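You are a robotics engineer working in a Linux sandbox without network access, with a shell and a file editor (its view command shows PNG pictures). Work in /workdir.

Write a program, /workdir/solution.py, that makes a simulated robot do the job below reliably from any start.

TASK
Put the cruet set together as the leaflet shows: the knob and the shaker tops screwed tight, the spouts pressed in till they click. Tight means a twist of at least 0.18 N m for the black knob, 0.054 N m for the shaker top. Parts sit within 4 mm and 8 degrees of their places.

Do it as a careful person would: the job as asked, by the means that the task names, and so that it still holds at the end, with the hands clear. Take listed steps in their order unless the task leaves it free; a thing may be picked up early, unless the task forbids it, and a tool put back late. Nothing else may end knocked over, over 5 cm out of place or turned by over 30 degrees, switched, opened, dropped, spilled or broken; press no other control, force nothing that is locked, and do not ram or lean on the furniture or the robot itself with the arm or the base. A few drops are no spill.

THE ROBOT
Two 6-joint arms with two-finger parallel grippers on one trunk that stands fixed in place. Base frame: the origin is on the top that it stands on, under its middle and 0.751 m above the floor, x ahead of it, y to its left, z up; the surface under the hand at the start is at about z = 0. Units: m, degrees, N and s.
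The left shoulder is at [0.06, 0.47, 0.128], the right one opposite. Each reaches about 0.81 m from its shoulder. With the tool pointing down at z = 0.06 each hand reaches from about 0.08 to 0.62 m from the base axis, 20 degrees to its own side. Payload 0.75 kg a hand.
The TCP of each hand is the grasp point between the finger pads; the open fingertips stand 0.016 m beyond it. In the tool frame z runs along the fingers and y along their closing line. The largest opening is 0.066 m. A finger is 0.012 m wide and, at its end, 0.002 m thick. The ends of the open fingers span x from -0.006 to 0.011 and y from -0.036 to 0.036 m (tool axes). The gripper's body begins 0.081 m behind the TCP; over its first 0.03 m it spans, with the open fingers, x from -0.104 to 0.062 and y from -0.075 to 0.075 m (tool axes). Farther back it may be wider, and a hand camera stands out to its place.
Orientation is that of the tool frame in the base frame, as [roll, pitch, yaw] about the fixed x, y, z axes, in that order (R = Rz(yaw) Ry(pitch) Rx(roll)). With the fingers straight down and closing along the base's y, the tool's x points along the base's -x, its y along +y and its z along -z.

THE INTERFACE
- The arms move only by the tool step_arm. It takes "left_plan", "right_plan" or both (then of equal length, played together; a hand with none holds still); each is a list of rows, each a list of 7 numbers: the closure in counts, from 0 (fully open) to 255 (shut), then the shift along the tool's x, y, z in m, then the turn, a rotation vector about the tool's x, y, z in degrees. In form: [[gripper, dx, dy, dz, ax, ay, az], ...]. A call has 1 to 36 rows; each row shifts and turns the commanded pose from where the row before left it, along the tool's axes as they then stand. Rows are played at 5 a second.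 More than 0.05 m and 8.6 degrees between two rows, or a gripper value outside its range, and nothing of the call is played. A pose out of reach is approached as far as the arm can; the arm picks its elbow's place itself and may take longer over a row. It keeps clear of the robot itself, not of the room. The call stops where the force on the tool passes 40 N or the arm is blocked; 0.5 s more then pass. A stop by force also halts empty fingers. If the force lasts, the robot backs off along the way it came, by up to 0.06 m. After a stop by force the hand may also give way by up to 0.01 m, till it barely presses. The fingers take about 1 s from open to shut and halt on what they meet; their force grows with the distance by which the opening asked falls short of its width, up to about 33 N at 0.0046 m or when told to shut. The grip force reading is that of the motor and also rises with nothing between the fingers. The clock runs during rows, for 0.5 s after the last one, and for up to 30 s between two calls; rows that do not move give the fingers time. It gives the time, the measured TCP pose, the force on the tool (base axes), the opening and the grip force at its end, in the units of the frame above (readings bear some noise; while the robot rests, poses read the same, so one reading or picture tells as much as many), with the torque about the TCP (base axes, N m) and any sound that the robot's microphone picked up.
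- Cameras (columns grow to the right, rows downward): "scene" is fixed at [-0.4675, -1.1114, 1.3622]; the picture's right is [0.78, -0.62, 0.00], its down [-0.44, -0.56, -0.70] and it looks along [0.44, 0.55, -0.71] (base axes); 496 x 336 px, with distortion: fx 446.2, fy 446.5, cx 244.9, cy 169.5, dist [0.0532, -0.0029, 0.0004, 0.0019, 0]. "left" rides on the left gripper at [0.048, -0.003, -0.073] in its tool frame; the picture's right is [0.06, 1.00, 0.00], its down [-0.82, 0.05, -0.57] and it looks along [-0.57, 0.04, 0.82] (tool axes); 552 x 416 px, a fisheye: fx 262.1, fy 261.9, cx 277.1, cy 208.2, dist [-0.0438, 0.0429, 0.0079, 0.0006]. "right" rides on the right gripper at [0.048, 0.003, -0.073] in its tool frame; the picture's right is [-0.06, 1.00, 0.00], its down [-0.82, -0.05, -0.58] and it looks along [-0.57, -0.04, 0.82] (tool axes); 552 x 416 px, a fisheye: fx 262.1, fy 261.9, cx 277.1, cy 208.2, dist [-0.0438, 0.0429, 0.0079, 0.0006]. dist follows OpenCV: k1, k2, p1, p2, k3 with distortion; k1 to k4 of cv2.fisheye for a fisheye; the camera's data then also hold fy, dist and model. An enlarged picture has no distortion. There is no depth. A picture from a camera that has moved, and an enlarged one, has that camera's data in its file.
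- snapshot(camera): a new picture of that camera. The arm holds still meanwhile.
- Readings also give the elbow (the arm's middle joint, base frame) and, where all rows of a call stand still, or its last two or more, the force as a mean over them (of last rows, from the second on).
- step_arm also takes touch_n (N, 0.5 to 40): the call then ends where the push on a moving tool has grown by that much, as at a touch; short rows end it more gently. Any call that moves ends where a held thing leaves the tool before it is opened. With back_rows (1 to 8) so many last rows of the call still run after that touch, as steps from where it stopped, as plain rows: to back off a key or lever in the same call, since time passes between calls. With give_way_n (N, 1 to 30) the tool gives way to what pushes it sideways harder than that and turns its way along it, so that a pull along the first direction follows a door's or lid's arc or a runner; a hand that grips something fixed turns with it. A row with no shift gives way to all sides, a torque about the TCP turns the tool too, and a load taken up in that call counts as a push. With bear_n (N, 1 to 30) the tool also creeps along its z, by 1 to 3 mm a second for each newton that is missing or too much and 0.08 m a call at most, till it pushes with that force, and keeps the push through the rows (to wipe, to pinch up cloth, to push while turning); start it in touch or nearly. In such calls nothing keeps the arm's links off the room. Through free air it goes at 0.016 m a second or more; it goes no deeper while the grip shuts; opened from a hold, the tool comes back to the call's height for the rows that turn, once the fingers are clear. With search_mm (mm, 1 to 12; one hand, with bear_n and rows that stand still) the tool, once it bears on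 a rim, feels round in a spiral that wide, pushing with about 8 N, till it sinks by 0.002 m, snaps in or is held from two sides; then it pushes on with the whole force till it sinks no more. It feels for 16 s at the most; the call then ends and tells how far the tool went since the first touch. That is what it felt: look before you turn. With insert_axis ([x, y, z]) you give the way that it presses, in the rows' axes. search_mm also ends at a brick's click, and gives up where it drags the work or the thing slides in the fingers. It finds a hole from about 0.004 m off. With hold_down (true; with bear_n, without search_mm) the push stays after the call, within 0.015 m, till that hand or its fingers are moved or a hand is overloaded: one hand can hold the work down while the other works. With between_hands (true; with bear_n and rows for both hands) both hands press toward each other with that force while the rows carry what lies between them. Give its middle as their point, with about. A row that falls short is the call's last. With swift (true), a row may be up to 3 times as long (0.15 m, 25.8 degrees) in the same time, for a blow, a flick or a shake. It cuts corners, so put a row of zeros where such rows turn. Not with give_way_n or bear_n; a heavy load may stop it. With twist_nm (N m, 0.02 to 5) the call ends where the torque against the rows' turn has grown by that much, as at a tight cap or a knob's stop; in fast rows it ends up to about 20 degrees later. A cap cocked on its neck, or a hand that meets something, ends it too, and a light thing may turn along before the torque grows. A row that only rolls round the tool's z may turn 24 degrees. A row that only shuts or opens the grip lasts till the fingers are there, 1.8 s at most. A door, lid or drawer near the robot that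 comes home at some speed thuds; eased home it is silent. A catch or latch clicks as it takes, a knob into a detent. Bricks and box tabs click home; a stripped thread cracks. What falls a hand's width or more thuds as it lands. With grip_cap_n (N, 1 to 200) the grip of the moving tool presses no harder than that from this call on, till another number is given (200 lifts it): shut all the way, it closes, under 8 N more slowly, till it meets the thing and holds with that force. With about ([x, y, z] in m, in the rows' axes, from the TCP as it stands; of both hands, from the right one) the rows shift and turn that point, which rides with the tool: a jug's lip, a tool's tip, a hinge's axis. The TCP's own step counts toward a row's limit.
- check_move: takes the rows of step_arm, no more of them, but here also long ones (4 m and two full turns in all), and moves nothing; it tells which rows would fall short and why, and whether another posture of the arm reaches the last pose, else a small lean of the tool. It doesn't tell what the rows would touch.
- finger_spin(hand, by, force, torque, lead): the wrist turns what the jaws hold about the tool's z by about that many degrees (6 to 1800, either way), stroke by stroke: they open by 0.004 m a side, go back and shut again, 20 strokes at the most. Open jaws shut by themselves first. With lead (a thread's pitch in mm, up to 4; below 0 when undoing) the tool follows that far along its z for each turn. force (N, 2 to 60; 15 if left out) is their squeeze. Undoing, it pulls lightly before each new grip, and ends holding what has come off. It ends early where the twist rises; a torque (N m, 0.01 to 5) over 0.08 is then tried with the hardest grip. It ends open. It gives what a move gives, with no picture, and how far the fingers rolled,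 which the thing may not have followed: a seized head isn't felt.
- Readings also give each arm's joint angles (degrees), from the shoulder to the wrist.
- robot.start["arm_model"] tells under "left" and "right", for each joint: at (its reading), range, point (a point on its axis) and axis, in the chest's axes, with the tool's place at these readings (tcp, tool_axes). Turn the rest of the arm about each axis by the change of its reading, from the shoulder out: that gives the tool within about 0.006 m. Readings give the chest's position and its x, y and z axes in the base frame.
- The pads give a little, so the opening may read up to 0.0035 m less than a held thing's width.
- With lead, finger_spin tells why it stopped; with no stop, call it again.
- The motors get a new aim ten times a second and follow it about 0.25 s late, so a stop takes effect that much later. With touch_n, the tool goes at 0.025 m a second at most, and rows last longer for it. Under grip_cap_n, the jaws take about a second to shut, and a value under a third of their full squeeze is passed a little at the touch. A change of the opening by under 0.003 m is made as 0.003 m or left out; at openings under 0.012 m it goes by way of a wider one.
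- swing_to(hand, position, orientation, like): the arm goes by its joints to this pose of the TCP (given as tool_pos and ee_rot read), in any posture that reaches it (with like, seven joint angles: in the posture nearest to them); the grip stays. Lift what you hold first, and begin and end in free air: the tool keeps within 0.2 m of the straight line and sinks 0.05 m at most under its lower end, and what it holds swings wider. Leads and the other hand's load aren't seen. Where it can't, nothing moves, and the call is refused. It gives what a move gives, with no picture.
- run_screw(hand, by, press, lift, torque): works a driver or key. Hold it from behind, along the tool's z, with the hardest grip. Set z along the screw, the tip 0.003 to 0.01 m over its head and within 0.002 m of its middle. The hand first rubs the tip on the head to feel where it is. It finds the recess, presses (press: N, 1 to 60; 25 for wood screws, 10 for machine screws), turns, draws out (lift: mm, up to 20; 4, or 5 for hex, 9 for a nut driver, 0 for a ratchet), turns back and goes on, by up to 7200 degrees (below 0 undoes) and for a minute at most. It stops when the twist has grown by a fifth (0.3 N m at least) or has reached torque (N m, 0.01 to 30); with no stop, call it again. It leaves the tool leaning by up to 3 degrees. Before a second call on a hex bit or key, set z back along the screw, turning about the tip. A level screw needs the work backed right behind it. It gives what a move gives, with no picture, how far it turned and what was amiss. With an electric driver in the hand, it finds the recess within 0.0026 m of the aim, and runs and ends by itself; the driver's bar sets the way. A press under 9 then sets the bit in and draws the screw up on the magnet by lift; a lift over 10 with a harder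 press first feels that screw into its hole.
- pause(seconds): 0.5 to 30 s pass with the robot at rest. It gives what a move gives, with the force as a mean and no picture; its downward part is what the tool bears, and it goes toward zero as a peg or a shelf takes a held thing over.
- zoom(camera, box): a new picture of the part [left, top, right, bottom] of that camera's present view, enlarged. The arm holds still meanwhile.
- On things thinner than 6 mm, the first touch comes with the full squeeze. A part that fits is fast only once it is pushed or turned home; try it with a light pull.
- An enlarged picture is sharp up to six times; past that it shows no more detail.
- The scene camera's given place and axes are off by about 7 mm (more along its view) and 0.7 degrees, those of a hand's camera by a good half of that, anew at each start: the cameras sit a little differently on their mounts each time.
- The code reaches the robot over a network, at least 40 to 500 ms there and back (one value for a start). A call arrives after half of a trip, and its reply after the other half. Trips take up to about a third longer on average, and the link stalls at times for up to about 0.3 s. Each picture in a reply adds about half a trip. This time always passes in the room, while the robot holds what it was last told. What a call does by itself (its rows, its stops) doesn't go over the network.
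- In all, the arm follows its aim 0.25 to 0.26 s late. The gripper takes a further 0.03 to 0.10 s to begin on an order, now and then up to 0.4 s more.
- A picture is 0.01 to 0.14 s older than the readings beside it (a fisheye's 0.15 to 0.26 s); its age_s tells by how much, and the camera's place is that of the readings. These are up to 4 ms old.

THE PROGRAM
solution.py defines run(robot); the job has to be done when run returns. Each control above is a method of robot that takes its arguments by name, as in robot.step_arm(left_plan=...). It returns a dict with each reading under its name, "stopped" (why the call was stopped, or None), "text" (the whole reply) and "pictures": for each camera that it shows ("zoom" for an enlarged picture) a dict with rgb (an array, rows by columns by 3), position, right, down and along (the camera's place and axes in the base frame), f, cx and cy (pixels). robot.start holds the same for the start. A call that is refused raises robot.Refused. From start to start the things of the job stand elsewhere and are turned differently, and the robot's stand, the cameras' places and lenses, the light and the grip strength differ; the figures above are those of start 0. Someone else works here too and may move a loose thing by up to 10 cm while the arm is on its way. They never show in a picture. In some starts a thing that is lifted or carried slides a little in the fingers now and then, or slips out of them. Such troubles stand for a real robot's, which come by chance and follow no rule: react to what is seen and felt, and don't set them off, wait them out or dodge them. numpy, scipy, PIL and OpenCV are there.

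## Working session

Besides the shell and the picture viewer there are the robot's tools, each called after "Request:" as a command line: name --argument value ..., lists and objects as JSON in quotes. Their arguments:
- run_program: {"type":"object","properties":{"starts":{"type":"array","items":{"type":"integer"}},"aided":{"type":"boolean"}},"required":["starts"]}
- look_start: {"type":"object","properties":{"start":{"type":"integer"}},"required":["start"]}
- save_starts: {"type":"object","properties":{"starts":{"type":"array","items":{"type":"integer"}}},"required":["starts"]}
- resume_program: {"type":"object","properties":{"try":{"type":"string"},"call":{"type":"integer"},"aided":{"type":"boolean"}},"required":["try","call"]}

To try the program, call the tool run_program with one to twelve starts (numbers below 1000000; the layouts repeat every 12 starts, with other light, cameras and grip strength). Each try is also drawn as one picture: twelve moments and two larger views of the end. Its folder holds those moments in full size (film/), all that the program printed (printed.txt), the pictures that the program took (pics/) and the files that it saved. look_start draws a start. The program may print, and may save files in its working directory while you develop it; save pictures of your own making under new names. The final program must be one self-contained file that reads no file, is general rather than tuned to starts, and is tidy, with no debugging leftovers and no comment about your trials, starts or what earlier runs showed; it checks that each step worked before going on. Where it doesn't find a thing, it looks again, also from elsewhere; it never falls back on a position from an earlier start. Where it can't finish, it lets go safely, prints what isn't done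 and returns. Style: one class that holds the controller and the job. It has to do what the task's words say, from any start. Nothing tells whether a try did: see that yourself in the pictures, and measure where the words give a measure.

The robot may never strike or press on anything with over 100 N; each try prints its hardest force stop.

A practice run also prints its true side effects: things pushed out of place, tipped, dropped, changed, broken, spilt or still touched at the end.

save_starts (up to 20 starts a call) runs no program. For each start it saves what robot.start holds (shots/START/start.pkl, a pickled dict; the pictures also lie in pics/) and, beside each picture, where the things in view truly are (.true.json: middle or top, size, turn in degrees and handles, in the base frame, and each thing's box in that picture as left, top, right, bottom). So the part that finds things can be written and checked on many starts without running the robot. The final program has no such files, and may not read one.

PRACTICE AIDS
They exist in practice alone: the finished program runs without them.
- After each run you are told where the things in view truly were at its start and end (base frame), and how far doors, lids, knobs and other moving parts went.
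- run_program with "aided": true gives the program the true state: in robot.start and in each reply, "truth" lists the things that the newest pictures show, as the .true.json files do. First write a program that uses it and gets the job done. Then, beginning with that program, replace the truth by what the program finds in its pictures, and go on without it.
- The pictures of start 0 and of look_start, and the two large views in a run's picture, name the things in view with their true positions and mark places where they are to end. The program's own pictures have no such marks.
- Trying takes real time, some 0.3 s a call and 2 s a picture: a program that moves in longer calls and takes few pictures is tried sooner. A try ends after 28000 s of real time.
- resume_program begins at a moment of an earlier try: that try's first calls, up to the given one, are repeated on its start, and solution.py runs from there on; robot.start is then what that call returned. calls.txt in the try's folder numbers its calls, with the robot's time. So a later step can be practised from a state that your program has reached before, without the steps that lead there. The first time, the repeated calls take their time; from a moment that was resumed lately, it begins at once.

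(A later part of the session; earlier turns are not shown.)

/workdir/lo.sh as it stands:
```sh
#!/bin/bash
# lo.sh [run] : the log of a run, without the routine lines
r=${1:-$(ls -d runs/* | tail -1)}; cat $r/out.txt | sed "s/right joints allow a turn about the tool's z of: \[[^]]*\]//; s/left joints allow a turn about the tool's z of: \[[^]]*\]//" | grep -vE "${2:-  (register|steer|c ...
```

```bash
cd /workdir && cat src/b_motion.py
```

```text
class Setback(Exception):
    """A step went wrong in a way that calls for another look and another try."""


class CruetAssembler:
    """Controller for both arms, and the assembly job."""

    def __init__(self, robot):
        self.robot = robot
        self.reply = robot.start
        self.random = np.random.default_rng(0)
        self.things = {}
        self.fitted = []
        self.fixtures = SURROUNDS
        self.unseen = UNSEEN
        self.setbacks = 0
        self.arms = [Record(name=hand, nominal=NOMINAL[hand], mount=(CAMERA_PLACE[hand], turn(CAMERA_TURN[hand])),
                            drift=np.zeros((6, 2)), doubt=np.tile(np.diag([(0.3 * DEG) ** 2, 0.1]), (6, 1, 1)),
                            closure=0, held=None, push=0.0, guard=GUARD_MARGIN) for hand in HANDS]
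        for arm, other in zip(self.arms, self.arms[::-1]):
            arm.other = other
            self.set_errors(arm, np.zeros(len(ERROR_SIZES)))
            self.take_readings(arm)
            self.lose_anchor(arm)
        for arm in self.arms:
            arm.lens = self.make_view(arm, robot.start["pictures"][arm.name])

    # ------------------------------------------------------------------ readings

    def call(self, name, **arguments):
        try:
            reply = getattr(self.robot, name)(**arguments)
        except self.robot.Refused as refusal:
            raise Setback("%s was refused: %s" % (name, refusal)) from None
        if "left_tool_pos" in reply:
            self.reply = reply
            for arm in self.arms:
                self.take_readings(arm)
        return reply

    @staticmethod
    def reconcile(arm, angles, position, frame, weights):
        """Joint angles that agree best with rounded angles and a rounded TCP pose."""
        origin, attitude = forward(arm.nominal, angles)
        weights = np.repeat(weights, 3)
        gap = np.r_[position - origin, turn_vector(frame @ attitude.T)]
        rows = np.vstack([jacobian(arm.nominal, angles, origin) * weights[:, None], np.eye(6)])
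        return angles + np.linalg.lstsq(rows, np.r_[gap * weights, np.zeros(6)], rcond=None)[0]

    def take_readings(self, arm):
        hand, reply = arm.name, self.reply
        angles = np.delete(reply[hand + "_joint angles"], 2) * DEG * JOINT_SIGNS[hand]
        frame = Rotation.from_euler("xyz", reply[hand + "_ee_rot"], degrees=True).as_matrix()
        arm.reading = self.reconcile(arm, angles, reply[hand + "_tool_pos"], frame, [6.0, 0.6])
        arm.opening = reply[hand + "_gripper_width"]
        if arm.held:
            position, frame = self.pose(arm)
            arm.held.thing.position, arm.held.thing.frame = position + frame @ arm.held.position, frame @ arm.held.frame

    def hold(self, arm, thing):
        """Note that a hand has a thing, and how that sits in it now."""
        position, frame = self.pose(arm)
        arm.held = Record(thing=thing, position=(thing.position - position) @ frame, frame=frame.T @ thing.frame, engaged=False)

    @staticmethod
    def joints(arm):
        return arm.reading + arm.errors[:6]

    def pose(self, arm):
        return forward(arm, self.joints(arm))

    def holder_of(self, thing):
        return next((arm for arm in self.arms if arm.held and arm.held.thing is thing), None)

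    def whim(self):
        """A random bonus that makes a plan come out differently after a setback."""
        return self.random.normal(0, 0.15 * min(self.setbacks, 3))

    # ------------------------------------------------------------------ servoing

    @staticmethod
    def servo_lag(arm, q):
        """Sag of each joint under gravity and the tool's downward push, and half its friction band."""
        position, frame, axes, points = arm_frames(arm, q)
        masses = LINK_MASSES + ((arm.held.thing.shape.mass if arm.held else 0) - arm.push / 9.81,)
        centres = (points[2], points[3], points[3] + 0.1 * frame[:, 2], position)
        torque = sum(-9.81 * mass * np.cross(axes, centre - points)[:, 2] * (np.arange(6) < carriers)
                     for mass, centre, carriers in zip(masses, centres, (2, 3, 6, 6)))
        sag = torque / STIFFNESS
        return sag, FRICTION + LOAD_FRICTION * abs(sag)

    def command_for(self, arm, reading):
        sag, band = self.servo_lag(arm, reading)
        return reading - sag - arm.drift[:, 0] + arm.direction * band * (1 + arm.drift[:, 1])

    def learn_lag(self, arm, travelled):
        """Kalman update of each joint's offset and friction from where it came to rest."""
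        surprise = self.command_for(arm, arm.reading) - arm.command
        row = np.stack([np.ones(6), -arm.direction * self.servo_lag(arm, arm.reading)[1]], 1)
        arm.doubt[:, 0, 0] += (0.25 * DEG) ** 2 * min(1.0, 0.08 + travelled / (15 * DEG))
        spread = apply(arm.doubt, row)
        gain = spread / (dot(row, spread) + (0.13 * DEG) ** 2)[:, None]
        arm.drift += gain * np.clip(surprise, -DEG, DEG)[:, None]
        arm.drift[:, 1] = np.clip(arm.drift[:, 1], -0.7, 1.0)
        arm.doubt -= gain[:, :, None] * spread[:, None, :]

    def lose_anchor(self, arm):
        """The robot has changed the commanded pose by itself: estimate it."""
        arm.direction, arm.push = np.zeros(6), 0.0
        arm.command = self.command_for(arm, arm.reading)
        arm.anchored = False

    def anchor(self, arm):
        """Make the commanded pose known again; only in free air."""
        if arm.anchored:
            return
        position, frame = forward(arm.nominal, arm.command)
        angles = Rotation.from_matrix(frame).as_euler("xyz", degrees=True)
        try:
            self.call("swing_to", hand=arm.name, position=position.tolist(), orientation=angles.tolist(),
                      like=list(self.reply[arm.name + "_joint angles"]))
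        except Setback:
            return
        arm.anchored = True
        arm.drift[:, 0] = 0
        arm.doubt[:, 0, 0] = (0.3 * DEG) ** 2

    def rows_for(self, arm, path, push):
        """step_arm rows that take the true joints along a path, allowing for sag and friction."""
        rows, expected = [], arm.reading
        for q in [path[0]] * int(max(push - arm.push, (arm.push - push) / 2) / PUSH_RATE) + list(path):
            arm.push += np.clip(push - arm.push, -2 * PUSH_RATE, PUSH_RATE)
            move = q - arm.errors[:6] - expected
            moving = abs(move) > 0.05 * DEG
            arm.direction = np.where(moving, np.sign(move), arm.direction)
            expected = expected + move * moving
            command = self.command_for(arm, expected)
            for pieces in itertools.count(1):
                positions, frames = forward(arm.nominal, np.linspace(arm.command, command, pieces + 1))
                back = np.swapaxes(frames[:-1], 1, 2)
                shifts, turns = apply(back, np.diff(positions, axis=0)), turn_vector(back @ frames[1:]) / DEG
                if norm(shifts).max() < 0.049 and norm(turns).max() < 8.5:
                    break
            rows += [[arm.closure] + row for row in np.hstack([shifts, turns]).tolist()]
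            arm.command = command
        return rows

    def send(self, arm, rows, **options):
        """Play rows; tells whether all of them ran."""
        for first in range(0, len(rows), 36):
            reply = self.call("step_arm", **{arm.name + "_plan": rows[first:first + 36]}, **options)
            if reply["stopped"] or "out of reach" in reply["text"]:
                self.lose_anchor(arm)
                arm.other.anchored = False
                arm.guard += 3 * MM * ("robot's body" in reply["text"])
                return False
        return True

    @staticmethod
    def still_rows(arm, count):
        return [[arm.closure] + [0.0] * 6] * count

    def follow(self, arm, path, free=True, push=0.0):
        """Move along true joint angles, pushing down with so many newtons; in free air the servo model learns."""
        start = arm.reading
        if not self.send(arm, self.rows_for(arm, path, push) + self.still_rows(arm, 1)):
            raise Setback("the %s arm was stopped: %s" % (arm.name, self.reply["stopped"]))
        if free:
            self.learn_lag(arm, abs(arm.reading - start)[:5].max())

    def straight_path(self, arm, position, frame, step, start=None):
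        """Joint path along a straight line of the TCP."""
        origin, attitude = start or self.pose(arm)
        twist = turn_vector(frame @ attitude.T)
        count = int(max(norm(position - origin) / step, norm(twist) / (5 * DEG))) + 1
        share = np.arange(1, count + 1)[:, None] / count
        path, slack = inverse(arm, origin + share * (position - origin), turn(share * twist) @ attitude)
        if slack.min() < -6 * DEG or path[:, 2].min() < 14 * DEG:
            raise Setback("the %s arm cannot move straight there" % arm.name)
        return path

    def move_straight(self, arm, position, frame=None, step=0.012, free=True):
        path = self.straight_path(arm, position, self.pose(arm)[1] if frame is None else frame, step)
        if self.gap_to_other(arm, path) < 0.01:
            self.make_way(arm.other)
        self.follow(arm, path, free)

    def set_opening(self, arm, width, **options):
        arm.closure = int(round(255 * np.clip(1 - width / FULL_OPENING, 0, 1)))
        return self.send(arm, self.still_rows(arm, 2), **options)

    # ------------------------------------------------------------------ obstacles and paths

    @staticmethod
    def solids_of(thing):
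        return placed_solids(thing.shape.solids, thing.position, thing.frame)

    def scenery(self, without=()):
        """Solids of everything that stands in the room."""
        things = [self.solids_of(thing) for name, thing in self.things.items() if name not in without]
        return np.vstack([ROBOT_SOLIDS, self.fixtures] + things)

    def arm_solids(self, arm, q=None):
        position, frame, _, points = arm_frames(arm, self.joints(arm) if q is None else q)
        return np.vstack([placed_solids(HAND_SOLIDS, position, frame),
                          rod_between(points[1], points[2], 0.05), rod_between(points[2], points[3], 0.04)])

    def obstacles(self, arm):
        return np.vstack([self.scenery([arm.held.thing.name] if arm.held else ()), self.unseen, self.arm_solids(arm.other)])

    @staticmethod
    def load_balls(held):
        balls = held.thing.shape.balls.copy()
        balls[:, :3] = held.position + balls[:, :3] @ held.frame.T
        return balls

    def moving_balls(self, arm):
        balls = hand_balls(arm.opening)
        return np.vstack([balls, self.load_balls(arm.held)]) if arm.held else balls

    @staticmethod
    def clearance(arm, q, balls, solids, limit=0.03):
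        """Least distance from the hand's balls and the forearm to the solids, and from the arm to itself."""
        position, frame, _, points = arm_frames(arm, q)
        centres = position[..., None, :] + balls[:, :3] @ np.swapaxes(frame, -1, -2)
        gaps = np.full(centres.shape[:-1], float(limit))
        for group in (balls[:, 3] <= 0.016, balls[:, 3] > 0.016):
            if group.any():
                radii = balls[group, 3]
                gaps[..., group] = distance_to(solids, centres[..., group, :], limit + radii.max()) - radii
        elbow, wrist = points[..., 2:3, :], points[..., 3:4, :]
        forearm = wrist + np.linspace(0.15, 1, 6)[:, None] * (elbow - wrist)
        forearm_gap = distance_to(solids, forearm, limit + 0.035) - 0.035
        bulky = (balls[:, 2] > -0.13) & (balls[:, 3] > 0.012)
        offset, back = centres[..., bulky, :] - wrist, unit(elbow - wrist)
        own_gap = norm(offset - np.maximum(dot(offset, back), 0)[..., None] * back) - balls[bulky, 3] - 0.02
        gaps = [gaps, forearm_gap, 3 * own_gap, dot(wrist - arm.shoulder, heading(q[..., :1])) - 0.05]
        if norm(position - arm.shoulder).min() < 0.33:
            position, frame = forward(arm.nominal, q - arm.errors[:6])
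            own = balls[:len(BODY_BALLS) + 2 * len(FINGER_BALLS)]
            centres = position[..., None, :] + own[:, :3] @ np.swapaxes(frame, -1, -2)
            gaps.append(solid_distance(BASE_GUARD[arm.name], centres) - own[:, 3] - arm.guard)
        return np.minimum(np.concatenate(gaps, -1).min(-1), limit)

    @staticmethod
    def paced(arm, postures, steps):
        """Postures for rows along a dense path: no longer than the steps there, and easing in and out."""
        positions, frames = forward(arm, postures)
        turned = norm(turn_vector(np.swapaxes(frames[:-1], 1, 2) @ frames[1:]))
        effort = np.maximum.reduce([norm(np.diff(positions, axis=0)), turned * 0.25,
                                    abs(np.diff(postures, axis=0)).max(1) * 0.2])
        way = np.r_[0, np.cumsum(effort / steps + 1e-9)]
        speeds = np.r_[0.5, np.ones(int(way[-1])), 0.6, 0.25]
        marks = np.cumsum(speeds) / speeds.sum() * way[-1]
        return np.stack([np.interp(marks, way, column) for column in postures.T], 1)

    def joint_path(self, arm, corners, step):
        """Evenly spaced postures along straight joint moves."""
        legs = [np.linspace(a, b, 30, endpoint=False) for a, b in zip(corners, corners[1:])]
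        return self.paced(arm, np.vstack(legs + [corners[-1]]), step)

    @staticmethod
    def shifted(arm, q, shift):
        """A posture with the hand shifted: straight if the arm can, else raised by the shoulder."""
        position, frame = forward(arm, q)
        moved, slack = inverse(arm, position + shift, frame)
        if slack > 0 and abs(moved - q).max() < 70 * DEG:
            return moved
        reach = max(norm((position - arm.shoulder)[:2]), 0.25)
        return np.maximum(q - np.eye(6)[1] * norm(shift) / reach, JOINT_LOW)

    @staticmethod
    def level_routes(arm, start, goal):
        """Corners of ways between two postures on which the hand only turns about the vertical."""
        (origin, attitude), (position, frame) = forward(arm, start), forward(arm, goal)
        change = frame @ attitude.T
        yaw, share = np.arctan2(change[1, 0] - change[0, 1], change[0, 0] + change[1, 1]), np.linspace(0, 1, 16)
        tilts = turn(share[:, None] * turn_vector(turn_about(2, -yaw) @ change))
        for up, way in itertools.product((0, 0.02, 0.04, 0.07, 0.11), (yaw, yaw - np.sign(yaw) * 2 * np.pi)):
            points = origin + share[:, None] * (position - origin)
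            points[:, 2] = points[:, 2].max() + up
            corners, slack = inverse(arm, points, turn_about(2, share * way) @ tilts @ attitude)
            corners = [start, *corners, goal]
            if slack.min() > -3 * DEG and abs(np.diff(corners, axis=0)).max() < 70 * DEG:
                yield corners

    def route_choices(self, arm, start, goal, plain):
        """Corners of ways between two postures: first plain ones over the top, then random ones; level ones for a wide load."""
        if plain and arm.held and not arm.held.thing.shape.turned:
            yield from self.level_routes(arm, start, goal)
            return
        for up, down in sorted(itertools.product((0, 0.05, 0.11, 0.19), repeat=2), key=sum) * plain:
            yield [start, self.shifted(arm, start, up * UP), self.shifted(arm, goal, down * UP), goal]
        backs = -forward(arm, np.array([start, goal]))[1][:, :, 2]
        for _ in range(100):
            ways = unit(UP + backs * self.random.uniform(0, 1.5, (2, 1)) + self.random.normal(0, 0.35, (2, 3)))
            out, down = ways * self.random.uniform(0.02, 0.15, (2, 1))
            middle = start + self.random.uniform(0.2, 0.8, 6) * (goal - start) + self.random.normal(0, 12 * DEG, 6)
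            middle = np.clip(self.shifted(arm, middle, self.random.uniform(0.05, 0.25) * UP), JOINT_LOW, JOINT_HIGH)
            yield [start, self.shifted(arm, start, out), middle, self.shifted(arm, goal, down), goal]

    def find_route(self, arm, goal, margin, plain=True):
        """The first way to a posture that keeps the margin, else the roomiest; its room is 1 at the margin and 0 at the least."""
        start, balls, solids = self.joints(arm), self.moving_balls(arm), self.obstacles(arm)
        ends = self.clearance(arm, np.array([start, goal]), balls, solids, margin) - 1.5 * MM
        tips, best = forward(arm, np.array([start, goal]))[0], Record(room=-np.inf, corners=[start, goal])
        for corners in self.route_choices(arm, start, goal, plain):
            path = self.joint_path(arm, corners, 0.01)
            away = np.maximum(norm(forward(arm, path)[0][:, None] - tips), 0.1 * norm(path[:, None] - [start, goal]))
            least = np.minimum((ends + 0.04 * away).min(1), 0.006)
            wanted = np.minimum((ends + 0.15 * away).min(1), margin - 1e-6)
            room = ((self.clearance(arm, path, balls, solids, margin) - least) / (wanted - least + 1e-5)).min()
            if room > best.room:
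                best = Record(room=room, corners=corners)
            if room >= 1:
                break
        return best

    def drive(self, arm, corners, step):
        """Follow a way through free air, more slowly where it is narrow."""
        path = np.vstack([corners[0], self.joint_path(arm, corners, 0.005)])
        gaps = self.clearance(arm, path, self.moving_balls(arm), self.obstacles(arm))
        steps = np.clip(1.3 * ndimage.minimum_filter1d(gaps, 7), 0.007, step)
        self.anchor(arm)
        self.follow(arm, self.paced(arm, path, ndimage.uniform_filter1d(steps, 5)[1:]))

    @staticmethod
    def rest_posture(arm):
        side = SIDE[arm.name]
        return inverse(arm, np.array([0.3, 0.42 * side, 0.3]), tool_frame(-0.7 * side, 0.15))[0]

    def gap_to_other(self, arm, path):
        return self.clearance(arm, path, self.moving_balls(arm), self.arm_solids(arm.other)).min()

    def make_way(self, arm):
        """Send an idle arm to its rest if it has a free way there; tells whether it went."""
        if arm.held or self.at_rest(arm):
            return False
        route = self.find_route(arm, self.rest_posture(arm), 0.025)
        if route.room > 0:
            self.drive(arm, route.corners, 0.033)
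        return route.room > 0

    def travel(self, arm, goal, margin=0.025, step=0.033):
        """Go to a posture round all that is known, moving the other arm away if need be."""
        for plain in (True, False, False):
            try:
                route = self.find_route(arm, goal, margin, plain)
                gap = self.gap_to_other(arm, self.joint_path(arm, route.corners, 0.02))
                if (gap < 0.025 or route.room < 0.7) and self.make_way(arm.other):
                    route, gap = self.find_route(arm, goal, margin, plain), 0
                if route.room > 0 and (gap > -0.01 or arm.other.held):
                    return self.drive(arm, route.corners, step)
            except Setback:
                if self.reply["stopped"]:
                    raise
        raise Setback("no free way for the %s arm" % arm.name)

    def at_rest(self, arm):
        return norm(self.joints(arm) - self.rest_posture(arm)) < 5 * DEG

    def rest(self, arm, margin=0.025):
        if not self.at_rest(arm):
            self.travel(arm, self.rest_posture(arm), margin)

    def withdraw(self, arm):
        """Lift a hand out of the things on the table."""
        lift = 0.19 - self.pose(arm)[0][2]
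        if lift > 0.02:
            self.travel(arm, self.shifted(arm, self.joints(arm), lift * UP), step=0.02)

    # ------------------------------------------------------------------ pictures

    @staticmethod
    def picture_frame(picture):
        left, _, right = np.linalg.svd(np.array([picture["right"], picture["down"], picture["along"]]).T)
        return left @ right

    def make_view(self, arm, picture):
        place, attitude = arm.mount
        frame = self.picture_frame(picture) @ attitude.T
        reading = self.reconcile(arm, arm.reading, picture["position"] - frame @ place, frame, [8.0, 3.0])
        view = Record(arm=arm, rgb=picture["rgb"], size=picture["rgb"].shape[1::-1], reading=reading, slack=scatter(1.5),
                      focal=np.array([picture["f"], picture.get("fy", picture["f"])]),
                      middle=np.array([picture["cx"], picture["cy"]]),
                      dist=np.r_[picture["dist"][::-1], 1] if picture.get("model") == "fisheye" else None,
                      postures=[(each, each.reading, each.opening) for each in self.arms])
        view.centre, view.frame = self.camera_pose(arm, view.reading)
        return view

    def snapshot(self, arm):
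        return self.make_view(arm, self.call("snapshot", camera=arm.name)["pictures"][arm.name])

    def preview(self, arm, q):
        """The camera's view from a posture, without a picture."""
        view = Record(**vars(arm.lens))
        view.postures = [(arm, q - arm.errors[:6], arm.opening), (arm.other, arm.other.reading, arm.other.opening)]
        view.centre, view.frame = self.camera_pose(arm, q - arm.errors[:6])
        return view

    def zoom(self, arm, centre, radius):
        """An enlarged picture of a ball in the room, or the whole picture if that does not fit."""
        lens = self.preview(arm, self.joints(arm))
        rim = project(lens, centre + radius * heading(np.arange(8) * np.pi / 4) @ frame_along(centre - lens.centre).T)
        half = max(np.ptp(rim, axis=0).max() / 2, 46)
        if half > 150:
            return self.snapshot(arm)
        middle = np.clip((rim.min(0) + rim.max(0)) / 2, half, np.array(lens.size) - half)
        reply = self.call("zoom", camera=arm.name, box=np.r_[middle - half, middle + half].tolist())
        return self.make_view(arm, reply["pictures"]["zoom"])

    def go_and_see(self, arm, points, worth, solids, nearest=0.13):
        """Bring a camera to where it shows the points, from the direction of most worth."""
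        count, target = 2500, points.mean(0)
        rise = np.arcsin(self.random.uniform(0.1, 1, (count, 1)))
        sights = heading(self.random.uniform(0, 2 * np.pi, count)) * np.cos(rise) + UP * np.sin(rise)
        distances = nearest + self.random.exponential(0.05, count)
        aims = frame_along(np.array([-0.25, 0, 1]) + self.random.normal(0, 0.14, (count, 3)))
        frames = frame_along(-sights) @ turn_about(2, self.random.uniform(0, 2 * np.pi, count)) @ np.swapaxes(aims, 1, 2)
        q, slack = inverse(arm, target + sights * distances[:, None] - frames @ (arm.mount[0] + arm.errors[6:9]), frames)
        merit = worth(sights) - 5 * distances - 0.12 * norm(q - self.joints(arm))
        order = [k for k in np.argsort(-merit) if slack[k] > 2 * DEG]
        balls, obstacles = self.moving_balls(arm), self.obstacles(arm)
        for first in range(0, len(order), 60):
            batch = q[order[first:first + 60]]
            for goal in batch[self.clearance(arm, batch, balls, obstacles) > 0.02]:
                if self.unblocked(self.preview(arm, goal), points, solids).mean() > 0.8 and self.find_route(arm, goal, 0.02).room > 0.5:
                    self.travel(arm, goal, 0.02)
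                    return True
        return False
```

```bash
cd /workdir && cat dev.py | head -220; cat sm.sh f.sh
```

```text
# ---- development harness (not part of the final program)
import re, os, sys, pickle, json, time, traceback, copy
np.set_printoptions(precision=1, suppress=True, linewidth=190)
cv2.setNumThreads(1)
NAMES={'cruet stand':'stand','holed rack':'rack','wooden stem':'stem','white collar':'collar','oil bottle':'oil','vinegar bottle':'vinegar','salt caster':'salt','pepper caster':'pepper','sugar caster':'sugar','mustard pot':'pot','blue liner':'liner','mustard lid':'lid','mustard dipper':'dipper','black knob':'knob','pouring spout':'spout','shaker top':'top'}
def short_text(r): return ' '.join(l for l in r['text'].split('\n') if not re.match(r'(left|right)_|time_s|chest|truth', l))[:300]
class Dev(CruetAssembler):
    def __init__(self, robot):
        self.ncall = 0; self.truth = {}; self.trace = []; self.page = 0; self.out = open('out.txt', 'w'); self.events = []; self.t0 = robot.start['time_s']
        self.note_truth(robot.start); self.resumed = os.path.exists('/workdir/resume.txt') and robot.start['time_s'] > 1
        if self.resumed:
            self.__dict__.update(pickle.load(open(open('/workdir/resume.txt').read().strip(), 'rb'))); self.robot = robot; self.page = 0
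            self.__dict__.pop('views', None); self.__dict__.setdefault('setbacks', 0); self.__dict__.setdefault('unseen', UNSEEN[:0])
            if isinstance(self.fixtures, list): self.fixtures = np.vstack(self.fixtures + [SURROUNDS])
            self.fitted = [n for n in self.fitted if n != 'stand']
            for t in self.things.values(): t.shape = SHAPES[t.shape.name]
            for a in self.arms:
                if a.held: a.held.__dict__.setdefault('engaged', False)
        else:
            super().__init__(robot)
    def note_truth(self, reply):
        seen = {}
        for t in reply.get('truth') or []: seen.setdefault(NAMES.get(t['name'], t['name']), []).append(t)
        for n, L in seen.items():
            old = [u for u in self.truth.get(n, []) if n in ('top', 'spout') and all(norm(np.array(u['centre']) - t['centre']) > .02 for t in L)]
            self.truth[n] = (L + old)[:{'top': 3, 'spout': 2}.get(n, 1) + 2 * (n in ('top', 'spout'))]
    def true_off(self, thing):
        L = self.truth.get(thing.shape.name)
        if not L: return ''
        t = min(L, key=lambda t: norm(middle_of(thing) - t['centre'])); return 'TRUE %s tilt %s' % ((t['centre'] - middle_of(thing)) / MM, t.get('tilt'))
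    def true_seat(self, name):
        if 'stand' not in self.truth or shape_of(name).name not in self.truth: return ''
        s = self.truth['stand'][0]; F = turn_about(2, (s['yaw'] + 90) * DEG); p = np.array(s['centre']) - F @ SHAPES['stand'].middle; n = name
        while n != 'stand': p = p + F @ STEPS[n].place; n = STEPS[n].carrier
        p = p + F @ shape_of(name).middle; t = min(self.truth[shape_of(name).name], key=lambda t: norm(p - t['centre']))
        return '%s %s t%s' % (name, np.round((t['centre'] - p) / MM).astype(int).tolist(), t.get('tilt'))
    def say(self, *a):
        print('[%d %.0fs c%.0f]' % (self.ncall, self.reply['time_s'], time.process_time()), *a, file=self.out, flush=True)
    def call(self, name, **k):
        self.ncall += 1
        if self.reply['time_s'] - self.t0 > globals().get('CAP', 4500): self.say('TIME CAP'); raise KeyboardInterrupt
        r = super().call(name, **k); self.note_truth(r)
        if r.get('heard'): self.say('SOUND', r['heard'])
        if r.get('stopped') or 'out of reach' in r['text']:
            self.say('STOP', name, sys._getframe(3).f_code.co_name, sys._getframe(4).f_code.co_name, r.get('stopped'), '|', short_text(r), *[self.pose(a)[0] / MM for a in self.arms])
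        return r
    def make_view(self, arm, picture):
        v = super().make_view(arm, picture)
        rec = {**vars(v), 'rgb': None, 'arm': arm.name, 'postures': [(a.name, r, o) for a, r, o in v.postures], 'key': (tuple(np.round(picture['position'], 4)), round(picture['cx'], 1)), 'call': self.ncall, 'truth': copy.deepcopy(self.truth)}
        v.call = self.ncall; pickle.dump(rec, open('views.pkl', 'ab')); return v
    def checkpoint(self, tag):
        state = {k: v for k, v in self.__dict__.items() if k not in ('robot', 'out', 'resumed', 'trace', 'events', 't0')}
        state['reply'] = {k: v for k, v in self.reply.items() if k != 'pictures'}
        pickle.dump(state, open('ck_%04d_%s.pkl' % (self.ncall, tag.replace(' ', '')), 'wb')); self.flush_trace()
    def picture(self, view, fit, solids, shift=0, size=240):
        sh = fit.shape; c = middle_of(fit); rad = sh.reach * 1.3 + .008
        if view.dist is None:
            rays = bearings(view, np.array([[276., 276], [276, 0], [0, 276], [276, 552], [552, 276]])) @ view.frame.T; r2 = np.tan(angle_between(rays[1:], rays[0]).mean()) * norm(c - view.centre)
            if r2 < rad: c = view.centre + rays[0] * norm(c - view.centre); rad = r2
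        ax = frame_along(c - view.centre); m = np.linspace(-rad, rad, size); P = c - m[None, :, None] * ax[:, 0] - m[:, None, None] * ax[:, 1]
        im = (255 * (self.sample(view.rgb, project(view, P))[:, :, ::-1] / 255.) ** .7).astype(np.uint8).copy()
        p = self.seen_outline(fit, view, solids)[0] + shift
        l = (p - view.centre) @ ax; uv = -l[:, :2] / l[:, 2:] * norm(c - view.centre) / rad * (size - 1) / 2 + (size - 1) / 2
        for q in uv: cv2.circle(im, tuple(np.round(q * 16).astype(int).tolist()), 14, (255, 0, 255), -1, cv2.LINE_AA, 4)
        return im
    def show(self, fit, views, solids, tag, last=9):
        for v, (sft, _), t in list(zip(views, fit.shifts, fit.tally))[-last:]:
            im = self.picture(v, fit, solids, sft)
            cv2.putText(im, '%d %s %s %s %.2f' % (self.ncall, tag, fit.shape.name, v.arm.name[0], t[0] / (t[1] + 1e-9)), (2, 11), 0, .4, (0, 255, 255), 1)
            os.makedirs('tr', exist_ok=True); cv2.imwrite('tr/%04d_%04d_%s.jpg' % (self.ncall, self.page, tag), im, [1, 88]); self.page += 1
    def flush_trace(self): pass
    def refine(self, thing, views, solids, *a, **k):
        fit = super().refine(thing, views, solids, *a, **k); who = sys._getframe(1).f_code.co_name
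        if who == 'look_again': who = sys._getframe(2).f_code.co_name
        if who in ('fit_near', '<listcomp>'): self.last_fit = (views, solids)
        elif who == 'slid_fits': pass
        elif who not in ('<genexpr>', 'find_boards', 'forget_moved'):
            self.show(fit, views, solids, who[:8], 2 if who == 'sight_in' else 9)
            self.say('  ', who, thing.shape.name, 'sup %.2f n %.0f' % (fit.support, fit.tally[:, 1].sum()), 'd', (middle_of(fit) - middle_of(thing)) / MM, 'rot', turn_vector(fit.frame @ thing.frame.T) / DEG, 'sh', norm(np.array([u[0] for u in fit.shifts])) / MM, 'sd', np.sqrt(np.diag(fit.spread))[:3] / MM)
        return fit
    def fit_near(self, shape, centre, *a, **k):
        fit = super().fit_near(shape, centre, *a, **k); who = sys._getframe(1).f_code.co_name
        if fit is not None:
            views, solids = self.__dict__.pop('last_fit')
            if who != 'candidates':
                self.show(fit, views, solids, who[:8])
                self.say('  ', who, shape.name, 'merit %.2f lead %.2f sup %.2f' % (fit.merit, getattr(fit, 'lead', 0), fit.support), 'd', (middle_of(fit) - centre) / MM, 'tilt %.0f' % (angle_between(fit.frame[:, 2], UP) / DEG), self.true_off(fit))
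        elif who != 'candidates': self.say('  ', who, shape.name, 'NO VIEWS')
        return fit
    def take_stock(self, names, *a):
        known = set(self.things); super().take_stock(names, *a)
        self.say('STOCK missing', self.missing(names), ', '.join('%s %.0f' % (n, 100 * t.merit) for n, t in self.things.items() if n not in known))
        for n, t in self.things.items():
            if n not in known and self.truth.get(t.shape.name) and min(norm(middle_of(t) - u['centre']) for u in self.truth[t.shape.name]) > .02 and t.shape.name != 'top': self.say('WRONG', n, middle_of(t) / MM, self.true_off(t))
    def calibrate(self, views):
        marks = super().calibrate(views); self.say('errors', *[a.errors[:6] / DEG for a in self.arms], len(marks))
        if os.path.exists('/workdir/keep_views'): pickle.dump({**{k: v for k, v in self.__dict__.items() if k not in ('robot', 'out', 'reply')}, 'views': views, 'marks': marks}, open('survey.pkl', 'wb'))
        return marks
    def search_for(self, names, arms):
        if self.missing(names): self.say('SEARCH', names)
        super().search_for(names, arms)
    def survey(self):
        if not self.resumed: super().survey(); self.checkpoint('survey')
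    def place_stand(self):
        if not self.fitted: self.say('===== stand'); super().place_stand(); self.checkpoint('stand')
    def fit_part(self, name):
        self.say('=====', name, self.setbacks); super().fit_part(name); self.say('DONE', name, self.true_seat(name)); self.checkpoint(name)
        if name == globals().get('LAST'): raise KeyboardInterrupt
    def persist(self, task, *a):
        def guarded(*a):
            try: return task(*a)
            except Setback: raise
            except Exception as e: self.say('CRASH', traceback.format_exc()[-700:]); raise Setback('crash') from None
        return super().persist(guarded, *a)
    def report(self, setback):
        self.say('SETBACK', setback, '@', '>'.join(f.name for f in traceback.extract_tb(setback.__traceback__)[3:])); self.checkpoint('setback'); super().report(setback)
    def pick(self, thing, g):
        self.say('pick', thing.name, g.arm.name, 'lean', g.lean, 'h %.0f touch %.0f merit %.2f' % (g.height / MM, g.touch / MM, g.merit), 'at', thing.position / MM, 'z', (thing.frame @ g.frame)[:, 2] * 10)
        super().pick(thing, g); self.say('  width %.1f force %.1f' % (g.arm.opening / MM, self.reply[g.arm.name + '_finger_force']))
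    def lower(self, arm, seat, height, step):
        r = super().lower(arm, seat, height, step); t = arm.held.thing
        self.say('  lower to %.1f short %.1f' % (height / MM, r / MM), 'off', (t.position - seat.position)[:2] / MM, 'F', self.reply[arm.name + '_ft_force']); return r
    def circle(self, arm, seat, height, radius):
        r = super().circle(arm, seat, height, radius); t = arm.held.thing
        self.say('  circle %.1f at %.1f short %.1f' % (radius / MM, height / MM, r / MM), 'off', (t.position - seat.position)[:2] / MM, 'F', self.reply[arm.name + '_ft_force']); return r
    def steer(self, arm, position, frame, *a, **k):
        n = self.ncall; super().steer(arm, position, frame, *a, **k); self.say('  steer', self.ncall - n, (self.pose(arm)[0] - position) / MM)
    def swing(self, stroke, angle, push=0.0):
        r = super().swing(stroke, angle, push)
        if push: self.events.append(int(round(r * 100)))
        elif stroke.arm.held: self.say('  stroke %.0f' % (angle / DEG), self.events, 'off', (stroke.arm.held.thing.position - stroke.axis) / MM); self.events = []
        return r
    def plan_strokes(self, part):
        g = super().plan_strokes(part); self.say('  strokes', g.arm.name, 'lean', g.lean, 'h %.0f touch %.0f stroke %.0f' % (g.height / MM, g.touch / MM, g.stroke / DEG)); return g
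    def plan_handover(self, thing, first, seconds):
        p = super().plan_handover(thing, first, seconds)
        self.say('  handover', first.arm.name, first.lean, 'h %.0f' % (first.height / MM), '->', p and (p.grasp.lean, round(p.grasp.height / MM), forward(first.arm, p.posture)[0] / MM)); return p
    def see_in_seat(self, name):
        r = super().see_in_seat(name); self.say('  seen height %.1f' % (r / MM)); return r
    def press_in(self, part, seat):
        z = part.position[2]; n = self.ncall; r = super().press_in(part, seat); self.say('  pressed', r, 'sank %.1f' % ((z - part.position[2]) / MM), 'to %.1f' % ((part.position - seat.position)[2] / MM), self.ncall - n); return r
    def check_grip(self, arm):
        t = arm.held.thing; p, f = middle_of(t), t.frame; super().check_grip(arm)
        if norm(middle_of(t) - p) > .003 or norm(turn_vector(t.frame @ f.T)) > 3 * DEG: self.say('  SLID', t.name, (middle_of(t) - p) / MM, turn_vector(t.frame @ f.T) / DEG, self.true_off(t))
    def park(self, arm):
        self.say('PARK', arm.held.thing.name); super().park(arm)
    def film(self, arm, centre, radius, tag=''):
        v = self.zoom(arm, centre, radius); cv2.imwrite('film_%04d_%s.jpg' % (self.ncall, tag), v.rgb[:, :, ::-1]); return v
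def harness(body):
    def run(robot):
        d = Dev(robot)
        try: body(d)
        except KeyboardInterrupt: pass
        except Exception: d.say('CRASH', traceback.format_exc()[-900:])
        d.say('END fitted', len(d.fitted), '; '.join(s for s in map(d.true_seat, d.fitted) if re.search(r'[3-9]\d*[],]|\d\d|t[4-9]', s[s.find('['):]))); d.checkpoint('end')
    return run
#!/bin/bash
# sm.sh RUN : the notable lines of all starts of a run
for r in $(ls -d runs/$1_* | sort -V); do echo "## $r"; grep -hE "${2:-SETBACK|STOP|SEARCH|WRONG|PARK|CRASH|Error|END|TIME CAP|SOUND.*(thud|crack)}" $r/out.txt | sed "s/\(right\|left\) joints allow a turn about the tool's z of: \[[^]]*\]//g" | cut -c1-${3:-170} | head -${4:-14}; done
#!/bin/bash
# f.sh RUNDIR first last [hide] [width]
./lo.sh runs/$1 "${4:-register|steer}" | awk -v a=$2 -v b=$3 '/^\[/{n=substr($1,2)+0; if(n>=a && n<=b) print}' | sed 's/the commanded pose is now the measured one//g; s/stopped in row/row/g; s/ [0-9]*s c[0-9]*\]/]/; s/ sh \[.*//' | cut -c1-${5:-160}
```

```bash
cd /workdir && ./sm.sh 045 'SETBACK|STOP|SEARCH|PARK' 220 12 | grep -A12 -E 'start3[46]'
```

```text
## runs/045_start34
[81 240s c79] SETBACK the right arm cannot move straight there @ place_stand>set_down>release>move_straight>straight_path
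[368 877s c113] SETBACK the knob does not sit in its place @ fit_part
[377 896s c116] SEARCH ['set']
## runs/045_start35
## runs/045_start36
[96 233s c88] SEARCH ['stand']
[120 290s c103] SETBACK the stand is not at the work place @ place_stand
[628 1299s c186] STOP step_arm drive travel stopped in row 6 (right hand): the held thing left the tool; the commanded pose is now the measured one |  stopped in row 6 (right hand): the held thing left the tool; the comm
[628 1299s c186] SETBACK the right arm was stopped: stopped in row 6 (right hand): the held thing left the tool; the commanded pose is now the measured one @ fit_part>line_up>carry>travel>drive>follow
[641 1326s c189] SEARCH ['pepper']
## runs/045_start37
[834 1832s c207] STOP step_arm drive travel stopped in row 7 (left hand): the held thing left the tool; the commanded pose is now the measured one |  heard: thud stopped in row 7 (left hand): the held thing left the tool
[834 1832s c207] SETBACK the left arm was stopped: stopped in row 7 (left hand): the held thing left the tool; the commanded pose is now the measured one @ fit_part>line_up>carry>travel>drive>follow
[847 1858s c211] SEARCH ['top 3']
[903 2000s c226] SETBACK the top 3 does not go into its place @ fit_part>start_thread>feed
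[932 2095s c231] SETBACK the top 3 does not go into its place @ fit_part>start_thread>feed
[960 2177s c236] SETBACK the top 3 does not go into its place @ fit_part>start_thread>feed
```

```bash
cd /workdir && sed -n 1,336p src/a_x_shapes.py | grep -nE -A22 '^(STEPS|GRIP_BANDS|THREADS|RUBS|WORK_PLACE|STARTED|SEATED|AMPLE|HOVER|GRIP_FORCE)' | cut -c1-170 | head -90
```

```text
268:GRIP_BANDS = {"stand": [(150, 180, 4)], "rack": [(33, 52, 12)], "stem": [(35, 95, 11)], "collar": [(0, 10, 16)],
269-              "knob": [(14, 29, 17)], "oil": BOTTLE_BANDS, "vinegar": BOTTLE_BANDS, "spout": [(25, 44, 3.9), (12, 23, 12.5), (2, 12, 8.1)],
270-              "salt": CASTER_BANDS, "pepper": CASTER_BANDS, "sugar": CASTER_BANDS, "top": [(0, 13, 17)],
271-              "pot": [(15, 46, 18)], "liner": [(20, 54, 14)], "lid": [(7, 15, 16)], "dipper": [(26, 42, 7.5)]}
272-
273-# The leaflet's steps: the part, what carries it, its place on that and how deep it goes in (mm).
274:STEPS = {name: Record(name=name, carrier=carrier, place=np.array(place) * MM, depth=depth * MM) for name, carrier, place, depth in (
275-    ("rack", "stand", (0, 0, 14), 140), ("stem", "stand", (0, 0, 66), 116), ("collar", "stand", (0, 0, 161), 21),
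276-    ("knob", "stand", (0, 0, 171), 11), ("oil", "rack", (22, 70, 0), 32), ("vinegar", "rack", (22, -70, 0), 32),
277-    ("spout 1", "oil", (0, 0, 96), 12), ("spout 2", "vinegar", (0, 0, 96), 12), ("salt", "rack", (-50, 78, 0), 32),
278-    ("pepper", "rack", (-50, 26, 0), 32), ("sugar", "rack", (-50, -26, 0), 32), ("top 1", "salt", (0, 0, 58), 10),
279-    ("top 2", "pepper", (0, 0, 58), 10), ("top 3", "sugar", (0, 0, 58), 10), ("pot", "rack", (-50, -78, 0), 32),
280-    ("liner", "pot", (0, 0, 4), 42), ("lid", "liner", (0, 0, 47), 7), ("dipper", "lid", (0, 0, -10), 26))}
281:HOVER = 0.007
282-PICK_PLAY, RELEASE_PLAY = 0.006, 0.004
283-# Room for taking a thing, from ample to tight: the fingers' play round it, and what they keep from other things.
284:AMPLE, NARROW, TIGHT = (PICK_PLAY, 1.5 * MM), (0.004, 0.3 * MM), (0.0025, -MM)
285-
286-
287-def grasp_options(shape):
288-    """Ways to hold a shape across its axis: the tool's lean, its pose for yaw 0, the width, and the length of pad in touch."""
289-    options = []
290-    for low, high, radius in GRIP_BANDS[shape.name]:
291-        line = np.arange(low + 0.5, high)
292-        heights = np.arange(high + 2, low, -max(2.5, (high - low) / 5))
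293-        for lean, height, depth in itertools.product(range(-135, 136, 15), heights, (11, 5)):
294-            frame = tool_frame(0.0, lean * DEG)
295-            position = (height * UP - frame @ [PAD_CENTRE / MM * (lean != 0), 0, depth]) * MM
296-            x, _, z = ((line[:, None] * UP - position / MM) @ frame).T
297-            touch = ((z < 16) & (z > -4) & (abs(x - 3.5) < 5 + 0.25 * (16 - z))).sum()
298-            balls = hand_balls((2 * radius + 2) * MM)
299-            gap = distance_to(shape.solids, position + balls[:, :3] @ frame.T, 0.05) - balls[:, 3]
300-            inside = (shape.hull - position) @ frame
301-            if touch >= 6 and gap.min() > -0.5 * MM and gap[2 * len(FINGER_BALLS):].min() > 0.006:
302-                options.append(Record(lean=lean, position=position, frame=frame, width=2 * radius * MM, touch=touch * MM,
303-                                      play=PICK_PLAY, height=height * MM, retreat=min(FINGERTIP - inside[:, 2].min(), 0.045) + 0.008))
304-    return options
305-
306-
--
322:THREADS = {"knob": Record(start=0.007, free_turn=1500 * DEG, full_turn=2200 * DEG, push=12, twist=0.29, readings=1, leans=(0,)),
323-           "top": Record(start=0.0065, free_turn=640 * DEG, full_turn=800 * DEG, push=18, twist=0.1, readings=4,
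324-                         leans=(-30, -15, 15, 30))}
325-CLOCKWISE = -np.arange(72) * 5 * DEG
326-# Radius of each circle with which a caught part is rubbed in, and how much deeper the hand aims meanwhile.
327:RUBS = np.array([(1.0, 4.5), (1.6, 4.5), (2.2, 4.5), (2.8, 4.5), (3.4, 5.5), (1.8, 8), (4.0, 5.5), (2.6, 8)]) * MM
328-LIGHT_PUSH = 3
329-STANDOFF = 0.03
330:GRIP_FORCE, HARD_GRIP = 22, 200
331-# Where the stand is put for the work: both hands reach all of it there.
332:WORK_PLACE = np.array([0.265, 0.005, 0.0])
333-ATTEMPTS = 6
334-# Heights over its seat up to which a part counts as home, and as started if it has to be screwed or pressed home.
335:SEATED = 0.003
336:STARTED = {"knob": 0.0095, "top": 0.0095, "spout": 0.0095, "liner": 0.038, "lid": 0.0045, "dipper": 0.02}
```

```bash
cd /workdir && ./f.sh 045_start34 40 100 'register' 190; echo; ./f.sh 045_start36 40 135 register 190
```

```text
[43] errors [ 0.2  0.8 -0.1  1.7  3.  -0.6] [ 0.6 -0.2 -0.1 -0.2 -0.2  3.3] 201
[47]    inspect lid merit 0.65 lead 0.29 sup 0.87 d [ 1.1 -0.8 -1.2] tilt 2 TRUE [ 5.5 -1.5  2.7] tilt 0
[51]    inspect knob merit 0.47 lead 0.17 sup 0.88 d [-0.  -1.6 -0.8] tilt 2 TRUE [ 6.1 -1.3  3.4] tilt 0
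[55]    inspect pepper merit 0.54 lead 0.23 sup 0.78 d [-0.3 -0.3  0.3] tilt 0 TRUE [ 1.4 -3.2  0.5] tilt 0
[59]    inspect spout merit 0.48 lead 0.40 sup 0.85 d [-1.1 -0.5 -0.7] tilt 91 TRUE [ 1.5 -2.3  0.7] tilt 91
[59] STOCK missing [] rack 64, stand 56, collar 65, dipper 64, pot 60, salt 57, liner 57, stem 50, sugar 49, vinegar 49, oil 49, lid 43, knob 37, pepper 30, top 1 58, top 2 51, top 3 48, spo
[59] ===== stand
[63]    inspect stand merit 0.50 lead 0.00 sup 0.75 d [ 0.1 -1.3 -0.2] tilt 0 TRUE [ 3.9 -1.4 -0.7] tilt 0
[63] pick stand right lean -15 h 152 touch 18 merit 2.59 at [244.1 -13.5   0.7] z [ 2.6  0.3 -9.7]
[66]    reach_for stand sup 0.81 n 257 d [ 0.2  0.8 -0.1] rot [ 0.1 -0.1 -0. ]
[67]   steer 1 [-0.2  0.   0.1]
[68]   steer 1 [-0.5 -0.2  0.4]
[71]    check_grip stand sup 0.75 n 213 d [-0.1 -0.1 -0.3] rot [ 0.   0.  -0.1]
[71]   width 7.6 force 32.9
[76]    check_grip stand sup 0.64 n 222 d [ 0.1  0.7 -1.6] rot [ 0.8  0.4 -1. ]
[78]    check_grip stand sup 0.66 n 221 d [0.  0.1 0.2] rot [-0.1 -0.1  0. ]
[81] SETBACK the right arm cannot move straight there @ place_stand>set_down>release>move_straight>straight_path
[82] ===== stand
[86]    inspect stand merit 0.62 lead 0.00 sup 0.78 d [0.3 1.  0.8] tilt 0 TRUE [ 3.9 -3.5 -1.4] tilt 0
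[86] ===== rack 0
[90]    inspect set merit 0.60 lead 0.00 sup 0.78 d [ 0.  -0.1 -1.1] tilt 0 
[94]    inspect rack merit 0.68 lead 0.00 sup 0.77 d [ 0.4  0.1 -1.5] tilt 0 TRUE [ 6.9 -4.5  1.3] tilt 0
[94] pick rack left lean -45 h 39 touch 19 merit 2.71 at [381.1 294.6   8.7] z [-3.5 -6.2 -7.1]
[97]    reach_for rack sup 0.66 n 338 d [-0.4  0.3  0.4] rot [-0.2  0.   0. ]
[98]   steer 1 [-0.1  0.7 -1.5]
[99]   steer 1 [0.5 0.1 1. ]

[43] errors [ 0.5  0.1  0.2 -1.6  0.6 -1.6] [-0.2 -0.8 -0.   0.4  1.1  0.4] 235
[47]    inspect vinegar merit 0.65 lead 0.47 sup 0.83 d [ 1.4  1.  -1.1] tilt 90 TRUE [ 3.1  0.1 -0.3] tilt 90
[51]    inspect liner merit 0.66 lead 0.18 sup 0.86 d [-0.5 -0.  -2.6] tilt 0 TRUE [3.3 1.1 1.5] tilt 0
[55]    inspect knob merit 0.40 lead 0.16 sup 0.86 d [-1.   0.3 -0.7] tilt 3 TRUE [3.1 1.6 3.3] tilt 0
[59]    inspect pepper merit 0.52 lead 0.29 sup 0.76 d [0.7 0.5 0.3] tilt 0 TRUE [2.6 0.2 1.4] tilt 0
[63]    inspect spout merit 0.54 lead 0.40 sup 0.85 d [ 1.  -0.5 -1.4] tilt 91 TRUE [2.2 1.1 1.7] tilt 91
[67]    inspect spout merit 0.52 lead 0.39 sup 0.79 d [ 1.4  0.8 -1.1] tilt 91 TRUE [ 2.1 -0.   1. ] tilt 91
[67] STOCK missing [] rack 52, stand 51, sugar 60, pot 54, dipper 50, salt 50, lid 49, stem 48, collar 47, oil 46, vinegar 43, liner 42, knob 35, pepper 31, top 1 57, top 2 50, top 3 48, spo
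[67] ===== stand
[71]    inspect stand merit 0.54 lead 0.00 sup 0.72 d [-0.   0.5  0. ] tilt 0 TRUE [ 3.5  0.7 -0.3] tilt 0
[71] pick stand left lean 15 h 152 touch 18 merit 2.61 at [290.5   6.    0.3] z [ 1.2 -2.3 -9.7]
[74]    reach_for stand sup 0.63 n 248 d [ 0.4 -0.4  0.3] rot [-0.2  0.4 -0.1]
[75]   steer 1 [0.2 0.6 1.2]
[77]   steer 2 [ 1.4  0.7 -0.2]
[80]    check_grip stand sup 0.59 n 212 d [ 0.4  0.  -0.2] rot [-0.4 -0.3  0.2]
[80]   width 7.7 force 27.1
[82]    check_grip stand sup 0.62 n 203 d [-0.1 -0.3  0. ] rot [-0.2 -0.   0.1]
[90]    inspect stand merit 0.34 lead 0.00 sup 0.51 d [ 1.9 -1.6  5.4] tilt 0 TRUE [-81.1 -16.8  -5.4] tilt 0
[92]    inspect stand merit 0.28 lead 0.00 sup 0.44 d [ 0.5 -2.6 -1.7] tilt 0 TRUE [-81.6 -14.3  -3.7] tilt 0
[96]    inspect stand merit 0.10 lead 0.00 sup 0.22 d [-1.6 -7.3  2.3] tilt 0 TRUE [-77.7 -11.2  -2.3] tilt 0
[96] SEARCH ['stand']
[120]    inspect stand merit 0.62 lead 0.00 sup 0.80 d [-0.7  0.4  0.4] tilt 0 TRUE [ 3.1  0.4 -1.7] tilt 0
[120] STOCK missing [] stand 37
[120] SETBACK the stand is not at the work place @ place_stand
[121] ===== stand
[125]    inspect stand merit 0.59 lead 0.00 sup 0.77 d [-0.2 -0.3 -1.3] tilt 0 TRUE [ 3.3  0.8 -0.4] tilt 0
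[125] pick stand right lean -15 h 164 touch 20 merit 2.90 at [184.7 -13.5   0.4] z [-1.3  2.2 -9.7]
[128]    reach_for stand sup 0.74 n 244 d [ 0.9  0.2 -0.1] rot [-0. -0. -0.]
[129]   steer 1 [-0.5 -0.1 -0.6]
[130]   steer 1 [ 0.3 -0.8 -0.2]
[133]    check_grip stand sup 0.64 n 184 d [ 0.4  0.6 -0.7] rot [ 0.3 -0.  -0.1]
[133]   width 7.7 force 27.6
[135]    check_grip stand sup 0.67 n 183 d [ 0.1  0.1 -0.2] rot [-0.2  0.1  0.1]
```

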